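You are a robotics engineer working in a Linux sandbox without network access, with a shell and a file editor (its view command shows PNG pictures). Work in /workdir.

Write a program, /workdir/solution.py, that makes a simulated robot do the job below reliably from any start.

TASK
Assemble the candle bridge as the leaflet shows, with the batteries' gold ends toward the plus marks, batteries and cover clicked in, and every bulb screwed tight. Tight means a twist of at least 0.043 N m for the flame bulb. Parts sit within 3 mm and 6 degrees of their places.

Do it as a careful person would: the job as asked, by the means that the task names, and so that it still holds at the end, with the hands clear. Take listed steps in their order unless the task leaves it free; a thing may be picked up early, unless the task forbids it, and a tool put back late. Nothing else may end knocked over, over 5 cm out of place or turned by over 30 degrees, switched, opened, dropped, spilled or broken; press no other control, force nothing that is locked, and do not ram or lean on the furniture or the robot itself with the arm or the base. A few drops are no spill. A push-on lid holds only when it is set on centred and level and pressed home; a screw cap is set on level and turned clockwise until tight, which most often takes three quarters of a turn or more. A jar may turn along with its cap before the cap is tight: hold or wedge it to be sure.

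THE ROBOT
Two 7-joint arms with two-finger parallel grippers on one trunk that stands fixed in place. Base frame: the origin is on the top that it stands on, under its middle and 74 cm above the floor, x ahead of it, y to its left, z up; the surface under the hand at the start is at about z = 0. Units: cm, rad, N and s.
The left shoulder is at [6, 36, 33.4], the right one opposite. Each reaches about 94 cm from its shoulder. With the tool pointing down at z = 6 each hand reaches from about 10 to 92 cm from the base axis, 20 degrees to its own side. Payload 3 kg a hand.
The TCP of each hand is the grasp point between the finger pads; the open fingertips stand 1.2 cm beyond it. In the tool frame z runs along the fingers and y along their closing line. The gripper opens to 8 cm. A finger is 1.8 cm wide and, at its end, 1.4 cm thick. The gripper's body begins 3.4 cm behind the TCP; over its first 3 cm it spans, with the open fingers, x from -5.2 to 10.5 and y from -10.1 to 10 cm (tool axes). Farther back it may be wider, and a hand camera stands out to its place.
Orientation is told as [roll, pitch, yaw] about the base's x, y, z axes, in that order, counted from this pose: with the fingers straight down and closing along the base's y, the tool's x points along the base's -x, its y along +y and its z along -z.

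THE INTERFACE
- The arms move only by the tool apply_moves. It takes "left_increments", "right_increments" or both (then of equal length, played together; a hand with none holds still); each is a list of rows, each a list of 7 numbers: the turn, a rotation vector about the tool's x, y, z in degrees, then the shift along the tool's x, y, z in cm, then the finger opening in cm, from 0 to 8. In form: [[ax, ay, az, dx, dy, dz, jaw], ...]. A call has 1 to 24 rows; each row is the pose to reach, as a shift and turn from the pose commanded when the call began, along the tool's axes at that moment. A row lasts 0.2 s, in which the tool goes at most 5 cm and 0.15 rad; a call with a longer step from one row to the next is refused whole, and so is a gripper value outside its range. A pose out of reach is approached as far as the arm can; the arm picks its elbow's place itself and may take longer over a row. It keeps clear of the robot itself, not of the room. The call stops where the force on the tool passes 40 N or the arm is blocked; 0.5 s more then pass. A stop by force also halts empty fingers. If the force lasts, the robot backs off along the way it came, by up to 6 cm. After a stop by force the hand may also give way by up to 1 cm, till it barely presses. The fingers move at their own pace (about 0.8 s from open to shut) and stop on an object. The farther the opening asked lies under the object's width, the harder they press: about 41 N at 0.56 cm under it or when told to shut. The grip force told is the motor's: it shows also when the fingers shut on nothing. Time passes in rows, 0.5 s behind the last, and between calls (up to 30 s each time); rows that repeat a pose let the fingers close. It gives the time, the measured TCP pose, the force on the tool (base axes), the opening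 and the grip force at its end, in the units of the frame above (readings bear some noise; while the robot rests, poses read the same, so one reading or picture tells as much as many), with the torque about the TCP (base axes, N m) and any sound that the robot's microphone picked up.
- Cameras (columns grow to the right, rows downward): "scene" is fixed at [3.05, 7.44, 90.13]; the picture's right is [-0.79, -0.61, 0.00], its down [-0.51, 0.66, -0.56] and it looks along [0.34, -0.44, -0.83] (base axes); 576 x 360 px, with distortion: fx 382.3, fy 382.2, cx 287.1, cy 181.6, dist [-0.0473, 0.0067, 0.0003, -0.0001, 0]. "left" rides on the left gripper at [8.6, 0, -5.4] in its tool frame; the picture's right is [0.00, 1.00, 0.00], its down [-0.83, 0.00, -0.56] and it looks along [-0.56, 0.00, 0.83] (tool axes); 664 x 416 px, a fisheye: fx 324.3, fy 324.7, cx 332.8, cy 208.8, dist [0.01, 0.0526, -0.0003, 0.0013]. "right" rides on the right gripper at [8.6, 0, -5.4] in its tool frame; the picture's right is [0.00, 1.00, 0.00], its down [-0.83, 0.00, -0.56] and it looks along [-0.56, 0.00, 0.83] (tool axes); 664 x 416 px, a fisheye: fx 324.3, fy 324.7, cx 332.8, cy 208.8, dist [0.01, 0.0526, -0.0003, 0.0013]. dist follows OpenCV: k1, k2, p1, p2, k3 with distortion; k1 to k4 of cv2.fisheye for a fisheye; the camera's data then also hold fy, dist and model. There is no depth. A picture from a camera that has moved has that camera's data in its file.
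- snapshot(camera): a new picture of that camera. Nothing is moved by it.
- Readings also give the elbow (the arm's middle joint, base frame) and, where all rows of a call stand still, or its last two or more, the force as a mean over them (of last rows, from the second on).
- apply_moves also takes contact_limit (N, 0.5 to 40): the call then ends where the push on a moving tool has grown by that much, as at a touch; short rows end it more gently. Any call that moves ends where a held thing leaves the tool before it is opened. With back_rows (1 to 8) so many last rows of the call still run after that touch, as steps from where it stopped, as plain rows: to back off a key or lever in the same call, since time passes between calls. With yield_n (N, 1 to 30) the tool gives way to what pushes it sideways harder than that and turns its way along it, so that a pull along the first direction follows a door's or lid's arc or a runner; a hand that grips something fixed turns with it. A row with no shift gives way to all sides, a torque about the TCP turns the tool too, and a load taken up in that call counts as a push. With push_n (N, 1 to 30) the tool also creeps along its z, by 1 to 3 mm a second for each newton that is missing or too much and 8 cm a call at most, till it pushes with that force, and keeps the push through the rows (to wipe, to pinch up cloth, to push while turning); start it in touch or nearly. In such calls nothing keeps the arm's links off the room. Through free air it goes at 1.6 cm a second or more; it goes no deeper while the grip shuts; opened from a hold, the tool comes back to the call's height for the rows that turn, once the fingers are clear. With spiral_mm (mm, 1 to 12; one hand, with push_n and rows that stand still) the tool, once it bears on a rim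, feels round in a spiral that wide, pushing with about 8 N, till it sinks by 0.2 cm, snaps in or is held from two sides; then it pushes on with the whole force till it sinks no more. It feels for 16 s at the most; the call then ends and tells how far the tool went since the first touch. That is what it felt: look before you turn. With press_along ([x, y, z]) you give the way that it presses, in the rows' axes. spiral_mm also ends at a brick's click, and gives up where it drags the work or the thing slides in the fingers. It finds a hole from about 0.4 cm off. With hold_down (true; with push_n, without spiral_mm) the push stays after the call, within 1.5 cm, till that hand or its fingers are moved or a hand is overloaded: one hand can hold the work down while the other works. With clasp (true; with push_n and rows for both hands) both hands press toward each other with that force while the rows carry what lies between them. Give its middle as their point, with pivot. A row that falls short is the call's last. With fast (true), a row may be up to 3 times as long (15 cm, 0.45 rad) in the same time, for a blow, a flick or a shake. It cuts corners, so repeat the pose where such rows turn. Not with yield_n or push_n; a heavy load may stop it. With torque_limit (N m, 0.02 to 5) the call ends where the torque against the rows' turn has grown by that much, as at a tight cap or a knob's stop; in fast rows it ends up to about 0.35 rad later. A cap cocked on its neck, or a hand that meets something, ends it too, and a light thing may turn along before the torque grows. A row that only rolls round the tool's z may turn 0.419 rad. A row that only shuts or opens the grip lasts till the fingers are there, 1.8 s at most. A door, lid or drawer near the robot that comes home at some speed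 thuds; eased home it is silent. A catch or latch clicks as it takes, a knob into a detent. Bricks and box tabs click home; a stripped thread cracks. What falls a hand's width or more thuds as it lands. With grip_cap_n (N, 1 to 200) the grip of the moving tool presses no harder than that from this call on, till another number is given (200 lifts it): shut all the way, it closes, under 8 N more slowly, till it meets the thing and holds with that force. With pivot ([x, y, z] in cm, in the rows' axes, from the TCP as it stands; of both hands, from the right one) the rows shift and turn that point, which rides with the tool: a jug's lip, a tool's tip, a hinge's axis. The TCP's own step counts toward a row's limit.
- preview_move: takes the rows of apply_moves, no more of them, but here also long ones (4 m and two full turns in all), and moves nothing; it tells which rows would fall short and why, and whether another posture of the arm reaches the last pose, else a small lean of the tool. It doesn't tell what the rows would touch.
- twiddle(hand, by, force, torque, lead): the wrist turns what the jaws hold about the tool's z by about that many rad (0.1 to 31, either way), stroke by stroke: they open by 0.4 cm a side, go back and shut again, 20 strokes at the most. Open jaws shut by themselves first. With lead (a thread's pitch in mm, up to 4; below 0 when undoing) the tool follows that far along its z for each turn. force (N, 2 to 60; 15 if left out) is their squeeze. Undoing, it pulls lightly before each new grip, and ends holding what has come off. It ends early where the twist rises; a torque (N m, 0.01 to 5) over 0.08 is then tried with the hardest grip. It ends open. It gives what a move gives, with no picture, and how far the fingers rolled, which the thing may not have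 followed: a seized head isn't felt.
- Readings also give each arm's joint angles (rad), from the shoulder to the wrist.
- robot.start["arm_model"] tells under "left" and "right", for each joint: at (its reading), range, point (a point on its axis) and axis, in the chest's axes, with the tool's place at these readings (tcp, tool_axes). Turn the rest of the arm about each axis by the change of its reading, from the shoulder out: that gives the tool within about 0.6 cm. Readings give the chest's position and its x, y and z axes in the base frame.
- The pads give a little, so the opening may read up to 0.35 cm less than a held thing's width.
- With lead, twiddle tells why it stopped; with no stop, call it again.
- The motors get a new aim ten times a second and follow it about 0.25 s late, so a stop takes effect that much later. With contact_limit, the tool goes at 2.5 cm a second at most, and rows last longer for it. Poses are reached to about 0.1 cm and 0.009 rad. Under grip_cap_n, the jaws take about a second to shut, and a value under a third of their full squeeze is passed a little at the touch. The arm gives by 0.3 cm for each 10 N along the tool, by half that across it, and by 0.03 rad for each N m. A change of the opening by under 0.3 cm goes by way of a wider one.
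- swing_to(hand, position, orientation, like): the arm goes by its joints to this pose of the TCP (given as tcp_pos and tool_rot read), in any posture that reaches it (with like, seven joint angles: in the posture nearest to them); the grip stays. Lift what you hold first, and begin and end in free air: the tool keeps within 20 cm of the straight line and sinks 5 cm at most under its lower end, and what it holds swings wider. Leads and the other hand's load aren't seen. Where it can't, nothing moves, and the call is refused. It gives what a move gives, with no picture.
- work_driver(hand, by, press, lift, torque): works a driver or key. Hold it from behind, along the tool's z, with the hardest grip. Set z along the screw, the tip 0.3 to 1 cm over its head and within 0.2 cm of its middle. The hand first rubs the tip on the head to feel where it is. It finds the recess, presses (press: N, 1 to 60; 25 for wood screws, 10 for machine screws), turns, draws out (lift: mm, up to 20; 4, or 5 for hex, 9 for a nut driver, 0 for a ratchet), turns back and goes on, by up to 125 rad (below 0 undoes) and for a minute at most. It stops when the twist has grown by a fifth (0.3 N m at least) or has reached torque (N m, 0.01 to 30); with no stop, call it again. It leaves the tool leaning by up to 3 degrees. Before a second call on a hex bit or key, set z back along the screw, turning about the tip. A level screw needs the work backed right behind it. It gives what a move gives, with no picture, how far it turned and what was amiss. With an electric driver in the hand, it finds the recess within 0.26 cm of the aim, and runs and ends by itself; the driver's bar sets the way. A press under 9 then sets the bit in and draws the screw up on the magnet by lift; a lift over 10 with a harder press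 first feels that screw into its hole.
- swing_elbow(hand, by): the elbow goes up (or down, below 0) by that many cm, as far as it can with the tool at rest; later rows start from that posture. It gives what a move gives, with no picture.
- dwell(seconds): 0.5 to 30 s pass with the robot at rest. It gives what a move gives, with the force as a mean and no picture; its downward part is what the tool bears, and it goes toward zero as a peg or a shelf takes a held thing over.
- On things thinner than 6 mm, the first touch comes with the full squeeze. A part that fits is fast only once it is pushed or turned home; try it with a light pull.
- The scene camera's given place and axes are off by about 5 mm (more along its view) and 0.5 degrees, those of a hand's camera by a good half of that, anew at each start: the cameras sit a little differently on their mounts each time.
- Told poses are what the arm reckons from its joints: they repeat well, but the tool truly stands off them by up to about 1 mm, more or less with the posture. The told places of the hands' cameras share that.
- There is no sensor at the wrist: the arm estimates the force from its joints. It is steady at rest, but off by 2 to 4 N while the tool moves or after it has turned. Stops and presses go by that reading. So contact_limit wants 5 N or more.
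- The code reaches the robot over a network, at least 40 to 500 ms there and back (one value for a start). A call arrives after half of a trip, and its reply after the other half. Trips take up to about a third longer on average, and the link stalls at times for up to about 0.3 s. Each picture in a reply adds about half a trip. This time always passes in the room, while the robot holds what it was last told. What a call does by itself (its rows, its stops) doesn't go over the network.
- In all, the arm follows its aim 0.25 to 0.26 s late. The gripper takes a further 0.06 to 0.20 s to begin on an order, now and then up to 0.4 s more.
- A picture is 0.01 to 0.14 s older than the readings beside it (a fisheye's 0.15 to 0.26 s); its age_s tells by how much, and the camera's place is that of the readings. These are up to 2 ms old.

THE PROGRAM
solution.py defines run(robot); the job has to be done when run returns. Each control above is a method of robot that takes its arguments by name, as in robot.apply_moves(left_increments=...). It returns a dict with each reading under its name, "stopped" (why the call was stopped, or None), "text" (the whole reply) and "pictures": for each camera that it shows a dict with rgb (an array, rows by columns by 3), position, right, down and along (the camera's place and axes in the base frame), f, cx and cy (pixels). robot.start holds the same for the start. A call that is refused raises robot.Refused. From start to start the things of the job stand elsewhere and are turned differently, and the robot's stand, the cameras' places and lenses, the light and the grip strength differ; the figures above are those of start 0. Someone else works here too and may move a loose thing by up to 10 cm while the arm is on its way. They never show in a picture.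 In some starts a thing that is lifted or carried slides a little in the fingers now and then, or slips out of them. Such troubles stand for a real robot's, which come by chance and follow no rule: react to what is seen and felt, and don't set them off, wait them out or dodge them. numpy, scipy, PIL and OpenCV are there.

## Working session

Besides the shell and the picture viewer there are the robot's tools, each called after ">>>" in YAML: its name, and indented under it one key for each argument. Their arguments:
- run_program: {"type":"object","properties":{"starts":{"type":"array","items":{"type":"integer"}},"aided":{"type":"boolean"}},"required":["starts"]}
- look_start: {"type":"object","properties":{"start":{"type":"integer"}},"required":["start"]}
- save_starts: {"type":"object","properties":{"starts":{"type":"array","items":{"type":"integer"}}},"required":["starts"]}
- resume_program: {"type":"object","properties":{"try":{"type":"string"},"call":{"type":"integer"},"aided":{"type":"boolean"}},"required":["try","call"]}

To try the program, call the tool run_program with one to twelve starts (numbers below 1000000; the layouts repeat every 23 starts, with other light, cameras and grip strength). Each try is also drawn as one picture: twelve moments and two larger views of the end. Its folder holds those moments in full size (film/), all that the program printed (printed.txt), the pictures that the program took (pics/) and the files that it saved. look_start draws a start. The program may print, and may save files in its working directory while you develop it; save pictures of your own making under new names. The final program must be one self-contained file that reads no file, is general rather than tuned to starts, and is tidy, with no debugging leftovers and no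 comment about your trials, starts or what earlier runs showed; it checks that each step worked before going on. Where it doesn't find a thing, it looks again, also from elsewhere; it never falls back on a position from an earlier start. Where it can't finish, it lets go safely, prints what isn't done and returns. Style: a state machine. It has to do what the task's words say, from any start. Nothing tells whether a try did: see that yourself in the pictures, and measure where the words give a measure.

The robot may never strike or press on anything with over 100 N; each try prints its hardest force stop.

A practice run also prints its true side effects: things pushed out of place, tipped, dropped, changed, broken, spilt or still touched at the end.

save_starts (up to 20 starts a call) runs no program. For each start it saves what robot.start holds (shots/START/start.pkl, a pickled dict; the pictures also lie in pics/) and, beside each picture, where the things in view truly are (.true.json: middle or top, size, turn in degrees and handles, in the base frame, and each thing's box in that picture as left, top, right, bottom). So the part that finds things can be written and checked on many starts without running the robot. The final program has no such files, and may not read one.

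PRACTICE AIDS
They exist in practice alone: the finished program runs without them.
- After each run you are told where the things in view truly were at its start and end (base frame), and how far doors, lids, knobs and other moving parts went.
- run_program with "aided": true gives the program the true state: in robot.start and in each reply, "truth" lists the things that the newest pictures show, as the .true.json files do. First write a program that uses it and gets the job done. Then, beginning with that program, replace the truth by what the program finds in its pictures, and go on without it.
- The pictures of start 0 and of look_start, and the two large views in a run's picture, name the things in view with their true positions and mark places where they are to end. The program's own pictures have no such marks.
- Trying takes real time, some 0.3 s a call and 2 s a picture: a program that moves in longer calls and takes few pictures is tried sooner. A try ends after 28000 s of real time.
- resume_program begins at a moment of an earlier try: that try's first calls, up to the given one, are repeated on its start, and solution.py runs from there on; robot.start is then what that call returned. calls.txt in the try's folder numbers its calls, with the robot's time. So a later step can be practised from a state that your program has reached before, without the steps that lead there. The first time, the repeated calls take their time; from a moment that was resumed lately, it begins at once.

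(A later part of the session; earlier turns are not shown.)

>>> run_program:
  starts: [12,13,14,15,16,17,18,19,20,21,22]
  aided: true

```text
start 12: the program ran to its end; ended at 25 s after 18 calls; force stops 0; side effects: none; picture: runs/007_start12/film.png
truly, at the start (base frame, cm): candle bridge middle [24.9, -22.4, 7.4], turned -79.0 degrees; candle sleeve middle [12.2, -15.7, 2.9], turned 16.0 degrees; drip ring middle [58.8, 12.7, 0.6], turned 97.0 degrees; candle sleeve middle [42.8, -22.0, 2.9], turned -95.0 degrees; drip ring middle [-1.5, -10.1, 0.6], turned -86.0 degrees; candle sleeve middle [48.6, 4.9, 2.9], turned 144.0 degrees; drip ring middle [50.8, 7.5, 0.6], turned -7.0 degrees; candle sleeve middle [25.4, 12.1, 2.9], turned 137.0 degrees; drip ring middle [42.1, -12.5, 0.6], turned -48.0 degrees; candle sleeve middle [37.6, 7.7, 2.9], turned -156.0 degrees; flame bulb middle [37.8, -19.1, 2.6], turned -155.0 degrees; flame bulb middle [40.2, -35.3, 2.6], turned 16.0 degrees; flame bulb middle [11.7, -47.4, 2.6], turned 176.0 degrees; flame bulb middle [12.2, -54.4, 2.6], turned 27.0 degrees; battery middle [45.1, -29.4, 1.3], turned 86.0 degrees; battery middle [18.4, -65.2, 1.3], turned 141.0 degrees
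truly, at the end (base frame, cm): candle bridge middle [24.9, -22.4, 7.4], turned -79.0 degrees; drip ring middle [9.2, -8.8, 0.6], turned 124.0 degrees; candle sleeve middle [12.2, -15.7, 2.9], turned 16.0 degrees; drip ring middle [58.8, 12.7, 0.6], turned 97.0 degrees; candle sleeve middle [42.8, -22.0, 2.9], turned -95.0 degrees; drip ring middle [-1.5, -10.1, 0.6], turned -86.0 degrees; candle sleeve middle [48.6, 4.9, 2.9], turned 144.0 degrees; drip ring middle [50.8, 7.5, 0.6], turned -7.0 degrees; candle sleeve middle [25.4, 12.1, 2.9], turned 137.0 degrees; drip ring middle [42.1, -12.5, 0.6], turned -48.0 degrees; candle sleeve middle [37.6, 7.7, 2.9], turned -156.0 degrees; flame bulb middle [37.8, -19.1, 2.6], turned -155.0 degrees; flame bulb middle [40.2, -35.3, 2.6], turned 16.0 degrees; flame bulb middle [9.1, -20.4, 2.6], turned -61.0 degrees; flame bulb middle [11.7, -47.4, 2.6], turned 176.0 degrees; flame bulb middle [12.2, -54.4, 2.6], turned 27.0 degrees

start 13: the program ran to its end; ended at 24 s after 18 calls; force stops 0; side effects: none; picture: runs/007_start13/film.png
truly, at the start (base frame, cm): candle bridge middle [30.8, -7.6, 7.4], turned -85.0 degrees; candle sleeve middle [17.6, 26.7, 2.9], turned 101.0 degrees; drip ring middle [17.3, 11.8, 0.6], turned -28.0 degrees; candle sleeve middle [31.9, 29.0, 2.9], turned 81.0 degrees; drip ring middle [29.5, 21.0, 0.6], turned 56.0 degrees; candle sleeve middle [14.2, 13.2, 1.8], turned 58.0 degrees; drip ring middle [48.5, 2.8, 0.6], turned -132.0 degrees; candle sleeve middle [54.4, 30.2, 2.9], turned -98.0 degrees; drip ring middle [65.6, 20.6, 0.6], turned 11.0 degrees; candle sleeve middle [44.8, 25.3, 2.9], turned -34.0 degrees; flame bulb middle [63.1, -31.9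, 2.6], turned 26.0 degrees; flame bulb middle [18.1, -10.3, 2.6], turned -121.0 degrees; flame bulb middle [48.7, -11.8, 2.6], turned -131.0 degrees; flame bulb middle [47.6, -48.3, 2.6], turned -80.0 degrees; flame bulb middle [43.3, -21.1, 2.6], turned -165.0 degrees; battery middle [33.1, -36.2, 1.3], turned -4.0 degrees
truly, at the end (base frame, cm): candle bridge middle [30.8, -7.6, 7.4], turned -85.0 degrees; drip ring middle [8.2, 15.9, 0.6], turned -156.0 degrees; candle sleeve middle [17.6, 26.7, 2.9], turned 101.0 degrees; drip ring middle [17.3, 11.8, 0.6], turned -28.0 degrees; candle sleeve middle [31.9, 29.0, 2.9], turned 81.0 degrees; drip ring middle [29.5, 21.0, 0.6], turned 56.0 degrees; candle sleeve middle [14.2, 13.2, 1.8], turned 58.0 degrees; drip ring middle [48.5, 2.8, 0.6], turned -132.0 degrees; candle sleeve middle [54.4, 30.2, 2.9], turned -98.0 degrees; drip ring middle [65.6, 20.6, 0.6], turned 11.0 degrees; candle sleeve middle [44.8, 25.3, 2.9], turned -34.0 degrees; flame bulb middle [63.1, -31.9, 2.6], turned 26.0 degrees; flame bulb middle [18.1, -10.3, 2.6], turned -121.0 degrees; flame bulb middle [48.7, -11.8, 2.6], turned -131.0 degrees; flame bulb middle [47.6, -48.3, 2.6], turned -80.0 degrees; flame bulb middle [43.3, -21.1, 2.6], turned -165.0 degrees

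start 14: the program ran to its end; ended at 27 s after 18 calls; force stops 0; side effects: none; picture: runs/007_start14/film.png
truly, at the start (base frame, cm): candle bridge middle [31.9, -8.8, 7.4], turned -93.0 degrees; drip ring middle [16.6, 20.1, 0.6], turned -176.0 degrees; candle sleeve middle [42.9, -15.5, 2.9], turned -34.0 degrees; drip ring middle [52.8, 21.2, 0.6], turned 156.0 degrees; candle sleeve middle [35.2, 29.2, 2.9], turned -154.0 degrees; drip ring middle [43.2, 0.6, 0.6], turned -77.0 degrees; candle sleeve middle [50.0, 24.3, 1.0], turned 91.0 degrees; drip ring middle [44.2, 24.8, 0.6], turned -107.0 degrees; candle sleeve middle [22.1, 7.8, 1.0], turned 0.0 degrees; drip ring middle [51.2, 3.1, 0.6], turned 103.0 degrees; candle sleeve middle [20.3, 21.1, 2.9], turned -22.0 degrees; flame bulb middle [15.8, 2.6, 2.6], turned -23.0 degrees; flame bulb middle [35.1, -46.3, 2.6], turned 70.0 degrees; flame bulb middle [18.2, -5.4, 2.6], turned -149.0 degrees; flame bulb middle [44.7, -22.6, 2.6], turned -177.0 degrees; flame bulb middle [21.1, -12.0, 2.6], turned 101.0 degrees
truly, at the end (base frame, cm): candle bridge middle [31.9, -8.8, 7.4], turned -93.0 degrees; drip ring middle [16.6, 20.1, 0.6], turned -176.0 degrees; candle sleeve middle [42.9, -15.5, 2.9], turned -34.0 degrees; drip ring middle [52.8, 21.2, 0.6], turned 156.0 degrees; candle sleeve middle [35.2, 29.2, 2.9], turned -154.0 degrees; drip ring middle [43.2, 0.6, 0.6], turned -77.0 degrees; candle sleeve middle [50.0, 24.3, 1.0], turned 91.0 degrees; drip ring middle [44.2, 24.8, 0.6], turned -107.0 degrees; candle sleeve middle [22.1, 7.8, 1.0], turned 0.0 degrees; drip ring middle [51.2, 3.1, 0.6], turned 103.0 degrees; candle sleeve middle [20.3, 21.1,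 2.9], turned -22.0 degrees; flame bulb middle [15.8, 2.6, 2.6], turned -23.0 degrees; flame bulb middle [35.1, -46.3, 2.6], turned 70.0 degrees; flame bulb middle [18.2, -5.4, 2.6], turned -149.0 degrees; flame bulb middle [44.7, -22.6, 2.6], turned -177.0 degrees; flame bulb middle [21.1, -12.0, 2.6], turned 101.0 degrees

start 15: the program ran to its end; ended at 31 s after 18 calls; force stops 0; side effects: none; picture: runs/007_start15/film.png
truly, at the start (base frame, cm): candle bridge middle [33.3, 1.5, 7.4], turned -90.0 degrees; drip ring middle [25.8, 37.6, 0.6], turned -20.0 degrees; candle sleeve middle [54.4, 39.6, 2.9], turned 130.0 degrees; drip ring middle [20.8, 15.9, 0.6], turned 18.0 degrees; candle sleeve middle [44.8, 13.6, 2.9], turned -4.0 degrees; drip ring middle [14.8, 25.6, 0.6], turned -100.0 degrees; candle sleeve middle [21.1, -4.6, 2.9], turned 10.0 degrees; drip ring middle [66.5, 31.2, 0.6], turned 151.0 degrees; candle sleeve middle [24.7, 32.2, 1.0], turned -6.0 degrees; drip ring middle [37.1, 32.1, 0.6], turned 73.0 degrees; candle sleeve middle [45.7, 33.2, 2.9], turned 47.0 degrees; flame bulb middle [21.1, 4.8, 2.6], turned 52.0 degrees; flame bulb middle [35.3, -29.5, 2.6], turned -138.0 degrees; flame bulb middle [38.1, -40.1, 2.6], turned 111.0 degrees; flame bulb middle [16.0, -5.3, 2.6], turned -142.0 degrees; flame bulb middle [49.7, -34.1, 3.4], turned -28.0 degrees
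truly, at the end (base frame, cm): candle bridge middle [33.3, 1.5, 7.4], turned -90.0 degrees; drip ring middle [25.8, 37.6, 0.6], turned -20.0 degrees; candle sleeve middle [54.4, 39.6, 2.9], turned 130.0 degrees; drip ring middle [20.8, 15.9, 0.6], turned 18.0 degrees; candle sleeve middle [44.8, 13.6, 2.9], turned -4.0 degrees; drip ring middle [14.8, 25.6, 0.6], turned -100.0 degrees; candle sleeve middle [21.1, -4.6, 2.9], turned 10.0 degrees; drip ring middle [66.5, 31.2, 0.6], turned 151.0 degrees; candle sleeve middle [24.7, 32.2, 1.0], turned -6.0 degrees; drip ring middle [37.1, 32.1, 0.6], turned 73.0 degrees; candle sleeve middle [45.7, 33.2, 2.9], turned 47.0 degrees; flame bulb middle [21.1, 4.8, 2.6], turned 52.0 degrees; flame bulb middle [35.3, -29.5, 2.6], turned -138.0 degrees; flame bulb middle [38.1, -40.1, 2.6], turned 111.0 degrees; flame bulb middle [16.0, -5.3, 2.6], turned -142.0 degrees; flame bulb middle [49.7, -34.1, 3.4], turned -28.0 degrees

start 16: the program ran to its end; ended at 32 s after 18 calls; force stops 0; side effects: none; picture: runs/007_start16/film.png
truly, at the start (base frame, cm): candle bridge middle [26.9, -29.5, 7.4], turned 98.0 degrees; drip ring middle [7.1, -20.1, 0.6], turned -156.0 degrees; candle sleeve middle [44.2, 1.3, 2.9], turned -85.0 degrees; drip ring middle [9.6, -5.7, 0.6], turned -42.0 degrees; candle sleeve middle [16.3, -1.4, 2.9], turned -35.0 degrees; drip ring middle [39.5, -20.4, 0.6], turned 99.0 degrees; candle sleeve middle [15.3, -23.0, 2.9], turned -21.0 degrees; drip ring middle [29.4, 1.2, 0.6], turned 91.0 degrees; candle sleeve middle [28.5, -9.4, 2.9], turned -144.0 degrees; drip ring middle [66.1, -0.8, 0.6], turned -66.0 degrees; candle sleeve middle [65.3, 0.2, 4.0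], turned -137.0 degrees; flame bulb middle [16.2, -54.4, 2.6], turned 94.0 degrees; flame bulb middle [22.8, -59.7, 2.6], turned 36.0 degrees; flame bulb middle [38.6, -32.2, 2.6], turned -80.0 degrees; flame bulb middle [60.3, -61.5, 2.6], turned 76.0 degrees; flame bulb middle [42.5, -43.3, 2.6], turned -112.0 degrees
truly, at the end (base frame, cm): candle bridge middle [26.9, -29.5, 7.4], turned 98.0 degrees; drip ring middle [7.1, -20.1, 0.6], turned -156.0 degrees; candle sleeve middle [44.2, 1.3, 2.9], turned -85.0 degrees; drip ring middle [9.6, -5.7, 0.6], turned -42.0 degrees; candle sleeve middle [16.3, -1.4, 2.9], turned -35.0 degrees; drip ring middle [39.5, -20.4, 0.6], turned 99.0 degrees; candle sleeve middle [15.3, -23.0, 2.9], turned -21.0 degrees; drip ring middle [29.4, 1.2, 0.6], turned 91.0 degrees; candle sleeve middle [28.5, -9.4, 2.9], turned -144.0 degrees; drip ring middle [66.1, -0.8, 0.6], turned -66.0 degrees; candle sleeve middle [65.3, 0.2, 4.0], turned -137.0 degrees; flame bulb middle [16.2, -54.4, 2.6], turned 94.0 degrees; flame bulb middle [22.8, -59.7, 2.6], turned 36.0 degrees; flame bulb middle [38.6, -32.2, 2.6], turned -80.0 degrees; flame bulb middle [60.3, -61.5, 2.6], turned 76.0 degrees; flame bulb middle [42.5, -43.3, 2.6], turned -112.0 degrees

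start 17: the program ran to its end; ended at 24 s after 18 calls; force stops 0; side effects: none; picture: runs/007_start17/film.png
truly, at the start (base frame, cm): candle bridge middle [35.6, -18.9, 7.4], turned -86.0 degrees; drip ring middle [23.6, 12.4, 0.6], turned 92.0 degrees; candle sleeve middle [49.6, 14.1, 2.9], turned -174.0 degrees; drip ring middle [45.6, 12.8, 0.6], turned -83.0 degrees; candle sleeve middle [64.7, 13.9, 4.0], turned 144.0 degrees; drip ring middle [64.1, 13.8, 0.6], turned -140.0 degrees; candle sleeve middle [51.2, 11.6, 1.0], turned 86.0 degrees; drip ring middle [33.4, 18.8, 0.6], turned -109.0 degrees; candle sleeve middle [35.7, 13.2, 2.9], turned 16.0 degrees; drip ring middle [48.1, -8.0, 0.6], turned 57.0 degrees; candle sleeve middle [22.4, 18.9, 2.9], turned -1.0 degrees; flame bulb middle [35.3, -59.2, 2.6], turned 78.0 degrees; flame bulb middle [19.7, -21.5, 2.6], turned -110.0 degrees; flame bulb middle [57.7, -43.9, 2.6], turned -36.0 degrees; flame bulb middle [47.7, -21.8, 2.6], turned -32.0 degrees; flame bulb middle [55.0, -48.2, 3.4], turned 40.0 degrees
truly, at the end (base frame, cm): candle bridge middle [35.6, -18.9, 7.4], turned -86.0 degrees; drip ring middle [23.6, 12.4, 0.6], turned 92.0 degrees; candle sleeve middle [49.6, 14.1, 2.9], turned -174.0 degrees; drip ring middle [45.6, 12.8, 0.6], turned -83.0 degrees; candle sleeve middle [64.7, 13.9, 4.0], turned 144.0 degrees; drip ring middle [64.1, 13.8, 0.6], turned -140.0 degrees; candle sleeve middle [51.2, 11.6, 1.0], turned 86.0 degrees; drip ring middle [33.4, 18.8, 0.6], turned -109.0 degrees; candle sleeve middle [35.7, 13.2, 2.9], turned 16.0 degrees; drip ring middle [48.1, -8.0, 0.6], turned 57.0 degrees; candle sleeve middle [22.4, 18.9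, 2.9], turned -1.0 degrees; flame bulb middle [35.3, -59.2, 2.6], turned 78.0 degrees; flame bulb middle [19.7, -21.5, 2.6], turned -110.0 degrees; flame bulb middle [57.7, -43.9, 2.6], turned -36.0 degrees; flame bulb middle [47.7, -21.8, 2.6], turned -32.0 degrees; flame bulb middle [55.0, -48.2, 3.4], turned 40.0 degrees

start 18: the program ran to its end; ended at 28 s after 18 calls; force stops 0; side effects: none; picture: runs/007_start18/film.png
truly, at the start (base frame, cm): candle bridge middle [20.2, -57.7, 7.4], turned -176.0 degrees; drip ring middle [39.5, -44.2, 0.6], turned 55.0 degrees; candle sleeve middle [37.7, -20.8, 2.9], turned -29.0 degrees; drip ring middle [22.0, -36.7, 0.6], turned 152.0 degrees; candle sleeve middle [27.8, -21.1, 2.9], turned -179.0 degrees; drip ring middle [63.9, -20.3, 0.6], turned 132.0 degrees; candle sleeve middle [45.0, -14.2, 4.0], turned -141.0 degrees; drip ring middle [33.8, -21.0, 0.6], turned -165.0 degrees; candle sleeve middle [19.7, -33.3, 2.9], turned 36.0 degrees; drip ring middle [44.7, -14.9, 0.6], turned -98.0 degrees; candle sleeve middle [45.9, -39.0, 2.9], turned 112.0 degrees; flame bulb middle [8.3, -68.8, 2.6], turned 40.0 degrees; flame bulb middle [12.6, -70.3, 2.6], turned -176.0 degrees; flame bulb middle [63.5, -82.0, 2.6], turned -65.0 degrees; flame bulb middle [44.0, -58.2, 2.6], turned 82.0 degrees; flame bulb middle [39.1, -88.1, 2.6], turned 46.0 degrees
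truly, at the end (base frame, cm): candle bridge middle [20.2, -57.7, 7.4], turned -176.0 degrees; drip ring middle [39.5, -44.2, 0.6], turned 55.0 degrees; candle sleeve middle [37.7, -20.8, 2.9], turned -29.0 degrees; drip ring middle [22.0, -36.7, 0.6], turned 152.0 degrees; candle sleeve middle [27.8, -21.1, 2.9], turned -179.0 degrees; drip ring middle [63.9, -20.3, 0.6], turned 132.0 degrees; candle sleeve middle [45.0, -14.2, 4.0], turned -141.0 degrees; drip ring middle [33.8, -21.0, 0.6], turned -165.0 degrees; candle sleeve middle [19.7, -33.3, 2.9], turned 36.0 degrees; drip ring middle [44.7, -14.9, 0.6], turned -98.0 degrees; candle sleeve middle [45.9, -39.0, 2.9], turned 112.0 degrees; flame bulb middle [8.3, -68.8, 2.6], turned 40.0 degrees; flame bulb middle [12.6, -70.3, 2.6], turned -176.0 degrees; flame bulb middle [63.5, -82.0, 2.6], turned -65.0 degrees; flame bulb middle [44.0, -58.2, 2.6], turned 82.0 degrees; flame bulb middle [39.1, -88.1, 2.6], turned 46.0 degrees

start 19: the program ran to its end; ended at 25 s after 18 calls; force stops 0; side effects: none; picture: runs/007_start19/film.png
truly, at the start (base frame, cm): candle bridge middle [32.7, 2.3, 7.4], turned -89.0 degrees; drip ring middle [23.9, 32.4, 0.6], turned 117.0 degrees; candle sleeve middle [35.9, 22.3, 4.1], turned 60.0 degrees; drip ring middle [8.0, 7.7, 0.6], turned 74.0 degrees; candle sleeve middle [10.2, 10.8, 2.9], turned 147.0 degrees; drip ring middle [16.6, 1.1, 0.6], turned 147.0 degrees; candle sleeve middle [17.2, 29.3, 2.9], turned 88.0 degrees; drip ring middle [44.3, 7.4, 0.6], turned 82.0 degrees; candle sleeve middle [47.4, 15.7, 2.9], turned -151.0 degrees; drip ring middle [44.1, 14.6, 0.6], turned -146.0 degrees; candle sleeve middle [50.8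, 37.1, 2.9], turned -152.0 degrees; flame bulb middle [28.4, -26.7, 2.6], turned -1.0 degrees; flame bulb middle [20.5, -8.7, 2.6], turned -54.0 degrees; flame bulb middle [15.0, -10.1, 2.6], turned 25.0 degrees; flame bulb middle [45.4, -10.0, 2.6], turned 105.0 degrees; flame bulb middle [58.2, -25.6, 2.6], turned -135.0 degrees
truly, at the end (base frame, cm): candle bridge middle [32.7, 2.3, 7.4], turned -89.0 degrees; drip ring middle [23.9, 32.4, 0.6], turned 117.0 degrees; candle sleeve middle [35.9, 22.3, 4.1], turned 60.0 degrees; drip ring middle [8.0, 7.7, 0.6], turned 74.0 degrees; candle sleeve middle [10.2, 10.8, 2.9], turned 147.0 degrees; drip ring middle [16.6, 1.1, 0.6], turned 147.0 degrees; candle sleeve middle [17.2, 29.3, 2.9], turned 88.0 degrees; drip ring middle [44.3, 7.4, 0.6], turned 82.0 degrees; candle sleeve middle [47.4, 15.7, 2.9], turned -151.0 degrees; drip ring middle [44.1, 14.6, 0.6], turned -146.0 degrees; candle sleeve middle [50.8, 37.1, 2.9], turned -152.0 degrees; flame bulb middle [28.4, -26.7, 2.6], turned -1.0 degrees; flame bulb middle [20.5, -8.7, 2.6], turned -54.0 degrees; flame bulb middle [15.0, -10.1, 2.6], turned 25.0 degrees; flame bulb middle [45.4, -10.0, 2.6], turned 105.0 degrees; flame bulb middle [58.2, -25.6, 2.6], turned -135.0 degrees

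start 20: the program ran to its end; ended at 25 s after 18 calls; force stops 0; side effects: none; picture: runs/007_start20/film.png
truly, at the start (base frame, cm): candle bridge middle [33.3, -0.1, 7.4], turned -95.0 degrees; drip ring middle [22.1, 38.8, 0.6], turned -163.0 degrees; candle sleeve middle [20.0, 40.8, 2.9], turned 65.0 degrees; drip ring middle [21.3, 17.0, 0.6], turned 3.0 degrees; candle sleeve middle [25.8, 40.0, 2.9], turned 0.0 degrees; drip ring middle [46.8, -1.6, 0.6], turned 148.0 degrees; candle sleeve middle [17.3, 2.6, 2.9], turned -104.0 degrees; drip ring middle [32.2, 35.7, 0.6], turned -150.0 degrees; candle sleeve middle [15.8, 8.8, 2.9], turned 81.0 degrees; drip ring middle [43.8, 32.3, 0.6], turned -14.0 degrees; candle sleeve middle [22.6, 9.2, 2.9], turned 5.0 degrees; flame bulb middle [9.8, -13.0, 2.6], turned 119.0 degrees; flame bulb middle [57.1, -21.6, 2.6], turned -135.0 degrees; flame bulb middle [23.3, -30.0, 2.6], turned -172.0 degrees; flame bulb middle [12.5, -19.9, 2.6], turned -150.0 degrees; flame bulb middle [19.9, -9.7, 2.6], turned -39.0 degrees
truly, at the end (base frame, cm): candle bridge middle [33.3, -0.1, 7.4], turned -95.0 degrees; drip ring middle [22.1, 38.8, 0.6], turned -163.0 degrees; candle sleeve middle [20.0, 40.8, 2.9], turned 65.0 degrees; drip ring middle [21.3, 17.0, 0.6], turned 3.0 degrees; candle sleeve middle [25.8, 40.0, 2.9], turned 0.0 degrees; drip ring middle [46.8, -1.6, 0.6], turned 148.0 degrees; candle sleeve middle [17.3, 2.6, 2.9], turned -104.0 degrees; drip ring middle [32.2, 35.7, 0.6], turned -150.0 degrees; candle sleeve middle [15.8, 8.8, 2.9], turned 81.0 degrees; drip ring middle [43.8, 32.3, 0.6], turned -14.0 degrees; candle sleeve middle [22.6, 9.2, 2.9], turned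 5.0 degrees; flame bulb middle [9.8, -13.0, 2.6], turned 119.0 degrees; flame bulb middle [57.1, -21.6, 2.6], turned -135.0 degrees; flame bulb middle [23.3, -30.0, 2.6], turned -172.0 degrees; flame bulb middle [12.5, -19.9, 2.6], turned -150.0 degrees; flame bulb middle [19.9, -9.7, 2.6], turned -39.0 degrees

start 21: the program ran to its end; ended at 29 s after 18 calls; force stops 0; side effects: none; picture: runs/007_start21/film.png
truly, at the start (base frame, cm): candle bridge middle [23.6, 0.7, 7.4], turned -90.0 degrees; drip ring middle [11.0, 23.5, 0.6], turned 32.0 degrees; candle sleeve middle [34.7, 6.1, 2.9], turned 141.0 degrees; drip ring middle [43.9, 9.1, 0.6], turned 122.0 degrees; candle sleeve middle [51.6, -0.3, 2.9], turned 7.0 degrees; drip ring middle [10.1, 9.2, 0.6], turned -173.0 degrees; candle sleeve middle [21.1, 29.2, 2.9], turned 14.0 degrees; drip ring middle [36.1, 33.7, 0.6], turned 25.0 degrees; candle sleeve middle [47.1, 28.4, 1.0], turned 176.0 degrees; drip ring middle [55.9, 31.6, 0.6], turned 33.0 degrees; candle sleeve middle [55.1, 40.5, 2.9], turned 167.0 degrees; flame bulb middle [34.8, -16.3, 2.6], turned 81.0 degrees; flame bulb middle [59.5, -29.5, 2.6], turned 170.0 degrees; flame bulb middle [38.5, -8.0, 2.6], turned -144.0 degrees; flame bulb middle [38.1, 10.6, 2.6], turned -97.0 degrees; flame bulb middle [36.9, 0.7, 2.6], turned -120.0 degrees
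truly, at the end (base frame, cm): candle bridge middle [23.6, 0.7, 7.4], turned -90.0 degrees; drip ring middle [11.0, 23.5, 0.6], turned 32.0 degrees; candle sleeve middle [34.7, 6.1, 2.9], turned 141.0 degrees; drip ring middle [43.9, 9.1, 0.6], turned 122.0 degrees; candle sleeve middle [51.6, -0.3, 2.9], turned 7.0 degrees; drip ring middle [10.1, 9.2, 0.6], turned -173.0 degrees; candle sleeve middle [21.1, 29.2, 2.9], turned 14.0 degrees; drip ring middle [36.1, 33.7, 0.6], turned 25.0 degrees; candle sleeve middle [47.1, 28.4, 1.0], turned 176.0 degrees; drip ring middle [55.9, 31.6, 0.6], turned 33.0 degrees; candle sleeve middle [55.1, 40.5, 2.9], turned 167.0 degrees; flame bulb middle [34.8, -16.3, 2.6], turned 81.0 degrees; flame bulb middle [59.5, -29.5, 2.6], turned 170.0 degrees; flame bulb middle [38.5, -8.0, 2.6], turned -144.0 degrees; flame bulb middle [38.1, 10.6, 2.6], turned -97.0 degrees; flame bulb middle [36.9, 0.7, 2.6], turned -120.0 degrees

start 22: the program ran to its end; ended at 26 s after 18 calls; force stops 0; side effects: none; picture: runs/007_start22/film.png
truly, at the start (base frame, cm): candle bridge middle [33.3, -28.5, 7.4], turned -90.0 degrees; drip ring middle [12.0, 0.4, 0.6], turned -142.0 degrees; candle sleeve middle [43.7, 6.3, 2.9], turned -153.0 degrees; drip ring middle [23.0, 3.8, 0.6], turned 8.0 degrees; candle sleeve middle [44.9, -11.5, 2.9], turned -29.0 degrees; drip ring middle [22.2, -20.3, 0.6], turned -15.0 degrees; candle sleeve middle [16.9, 3.8, 2.9], turned -118.0 degrees; drip ring middle [39.2, 2.9, 0.6], turned -54.0 degrees; candle sleeve middle [49.3, 5.0, 2.9], turned -27.0 degrees; drip ring middle [48.2, -13.9, 0.6], turned 113.0 degrees; candle sleeve middle [24.9, 9.9, 2.9], turned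 88.0 degrees; flame bulb middle [12.5, -23.6, 2.6], turned 35.0 degrees; flame bulb middle [18.8, -16.4, 2.6], turned -147.0 degrees; flame bulb middle [35.5, -57.7, 2.6], turned 85.0 degrees; flame bulb middle [23.3, -27.6, 2.6], turned -143.0 degrees; flame bulb middle [60.3, -65.2, 2.6], turned -20.0 degrees
truly, at the end (base frame, cm): candle bridge middle [33.3, -28.5, 7.4], turned -90.0 degrees; drip ring middle [12.0, 0.4, 0.6], turned -142.0 degrees; candle sleeve middle [43.7, 6.3, 2.9], turned -153.0 degrees; drip ring middle [23.0, 3.8, 0.6], turned 8.0 degrees; candle sleeve middle [44.9, -11.5, 2.9], turned -29.0 degrees; drip ring middle [22.2, -20.3, 0.6], turned -15.0 degrees; candle sleeve middle [16.9, 3.8, 2.9], turned -118.0 degrees; drip ring middle [39.2, 2.9, 0.6], turned -54.0 degrees; candle sleeve middle [49.3, 5.0, 2.9], turned -27.0 degrees; drip ring middle [48.2, -13.9, 0.6], turned 113.0 degrees; candle sleeve middle [24.9, 9.9, 2.9], turned 88.0 degrees; flame bulb middle [12.5, -23.6, 2.6], turned 35.0 degrees; flame bulb middle [18.8, -16.4, 2.6], turned -147.0 degrees; flame bulb middle [35.5, -57.7, 2.6], turned 85.0 degrees; flame bulb middle [23.3, -27.6, 2.6], turned -143.0 degrees; flame bulb middle [60.3, -65.2, 2.6], turned -20.0 degrees
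```

```bash
cd /workdir && ls -la . src dev runs | head -100
```

```text
.:
total 48
drwxr-xr-x  9 agent agent 4096 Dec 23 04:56 .
drwxr-xr-x 22 root  root  4096 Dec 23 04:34 ..
drwxr-xr-x  2 agent agent 4096 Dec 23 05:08 dev
drwxr-xr-x  2 agent agent 4096 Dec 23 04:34 pics
drwxr-xr-x 28 agent agent 4096 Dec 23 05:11 runs
drwxr-xr-x 25 agent agent 4096 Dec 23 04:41 shots
-rw-r--r--  1 agent agent 8181 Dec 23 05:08 solution.py
drwxr-xr-x  2 agent agent 4096 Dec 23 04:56 src
drwxr-xr-x  3 agent agent 4096 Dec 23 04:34 start0
drwxr-xr-x  2 agent agent 4096 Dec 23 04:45 v

dev:
total 64
drwxr-xr-x 2 agent agent 4096 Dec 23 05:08 .
drwxr-xr-x 9 agent agent 4096 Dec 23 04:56 ..
-rw-r--r-- 1 agent agent 3011 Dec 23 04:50 cam.py
-rw-r--r-- 1 agent agent  962 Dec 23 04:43 e1.py
-rw-r--r-- 1 agent agent 2054 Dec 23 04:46 e2.py
-rw-r--r-- 1 agent agent 2659 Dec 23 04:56 e3.py
-rw-r--r-- 1 agent agent 1630 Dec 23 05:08 e4.py
-rw-r--r-- 1 agent agent  792 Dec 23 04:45 mont.py
-rw-r--r-- 1 agent agent  889 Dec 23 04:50 rect.py
-rw-r--r-- 1 agent agent  695 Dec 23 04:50 t1.py
-rw-r--r-- 1 agent agent  505 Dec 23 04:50 t2.py
-rw-r--r-- 1 agent agent 1854 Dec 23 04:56 t3.py
-rw-r--r-- 1 agent agent  440 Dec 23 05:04 t4.py
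-rw-r--r-- 1 agent agent 2037 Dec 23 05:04 t5.py
-rw-r--r-- 1 agent agent  637 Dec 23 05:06 t6.py
-rw-r--r-- 1 agent agent 2540 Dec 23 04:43 xlib.py

runs:
total 112
drwxr-xr-x 28 agent agent 4096 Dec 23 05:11 .
drwxr-xr-x  9 agent agent 4096 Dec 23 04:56 ..
drwxr-xr-x  4 agent agent 4096 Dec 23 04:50 003_start21
drwxr-xr-x  4 agent agent 4096 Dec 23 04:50 004_start11
drwxr-xr-x  4 agent agent 4096 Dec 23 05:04 005_start21
drwxr-xr-x  4 agent agent 4096 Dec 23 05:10 006_start0
drwxr-xr-x  4 agent agent 4096 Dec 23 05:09 006_start1
drwxr-xr-x  4 agent agent 4096 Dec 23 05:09 006_start10
drwxr-xr-x  4 agent agent 4096 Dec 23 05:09 006_start11
drwxr-xr-x  4 agent agent 4096 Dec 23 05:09 006_start2
drwxr-xr-x  4 agent agent 4096 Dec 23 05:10 006_start3
drwxr-xr-x  4 agent agent 4096 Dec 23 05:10 006_start4
drwxr-xr-x  4 agent agent 4096 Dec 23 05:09 006_start5
drwxr-xr-x  4 agent agent 4096 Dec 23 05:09 006_start6
drwxr-xr-x  4 agent agent 4096 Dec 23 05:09 006_start7
drwxr-xr-x  4 agent agent 4096 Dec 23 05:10 006_start8
drwxr-xr-x  4 agent agent 4096 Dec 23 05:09 006_start9
drwxr-xr-x  4 agent agent 4096 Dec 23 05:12 007_start12
drwxr-xr-x  4 agent agent 4096 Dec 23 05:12 007_start13
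drwxr-xr-x  4 agent agent 4096 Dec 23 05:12 007_start14
drwxr-xr-x  4 agent agent 4096 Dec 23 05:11 007_start15
drwxr-xr-x  4 agent agent 4096 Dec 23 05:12 007_start16
drwxr-xr-x  4 agent agent 4096 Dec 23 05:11 007_start17
drwxr-xr-x  4 agent agent 4096 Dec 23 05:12 007_start18
drwxr-xr-x  4 agent agent 4096 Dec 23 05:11 007_start19
drwxr-xr-x  4 agent agent 4096 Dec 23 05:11 007_start20
drwxr-xr-x  4 agent agent 4096 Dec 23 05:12 007_start21
drwxr-xr-x  4 agent agent 4096 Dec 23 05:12 007_start22

src:
total 16
drwxr-xr-x 2 agent agent 4096 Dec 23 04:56 .
drwxr-xr-x 9 agent agent 4096 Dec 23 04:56 ..
-rw-r--r-- 1 agent agent 2724 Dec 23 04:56 a_head.py
-rw-r--r-- 1 agent agent 3827 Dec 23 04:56 b_kin.py
```

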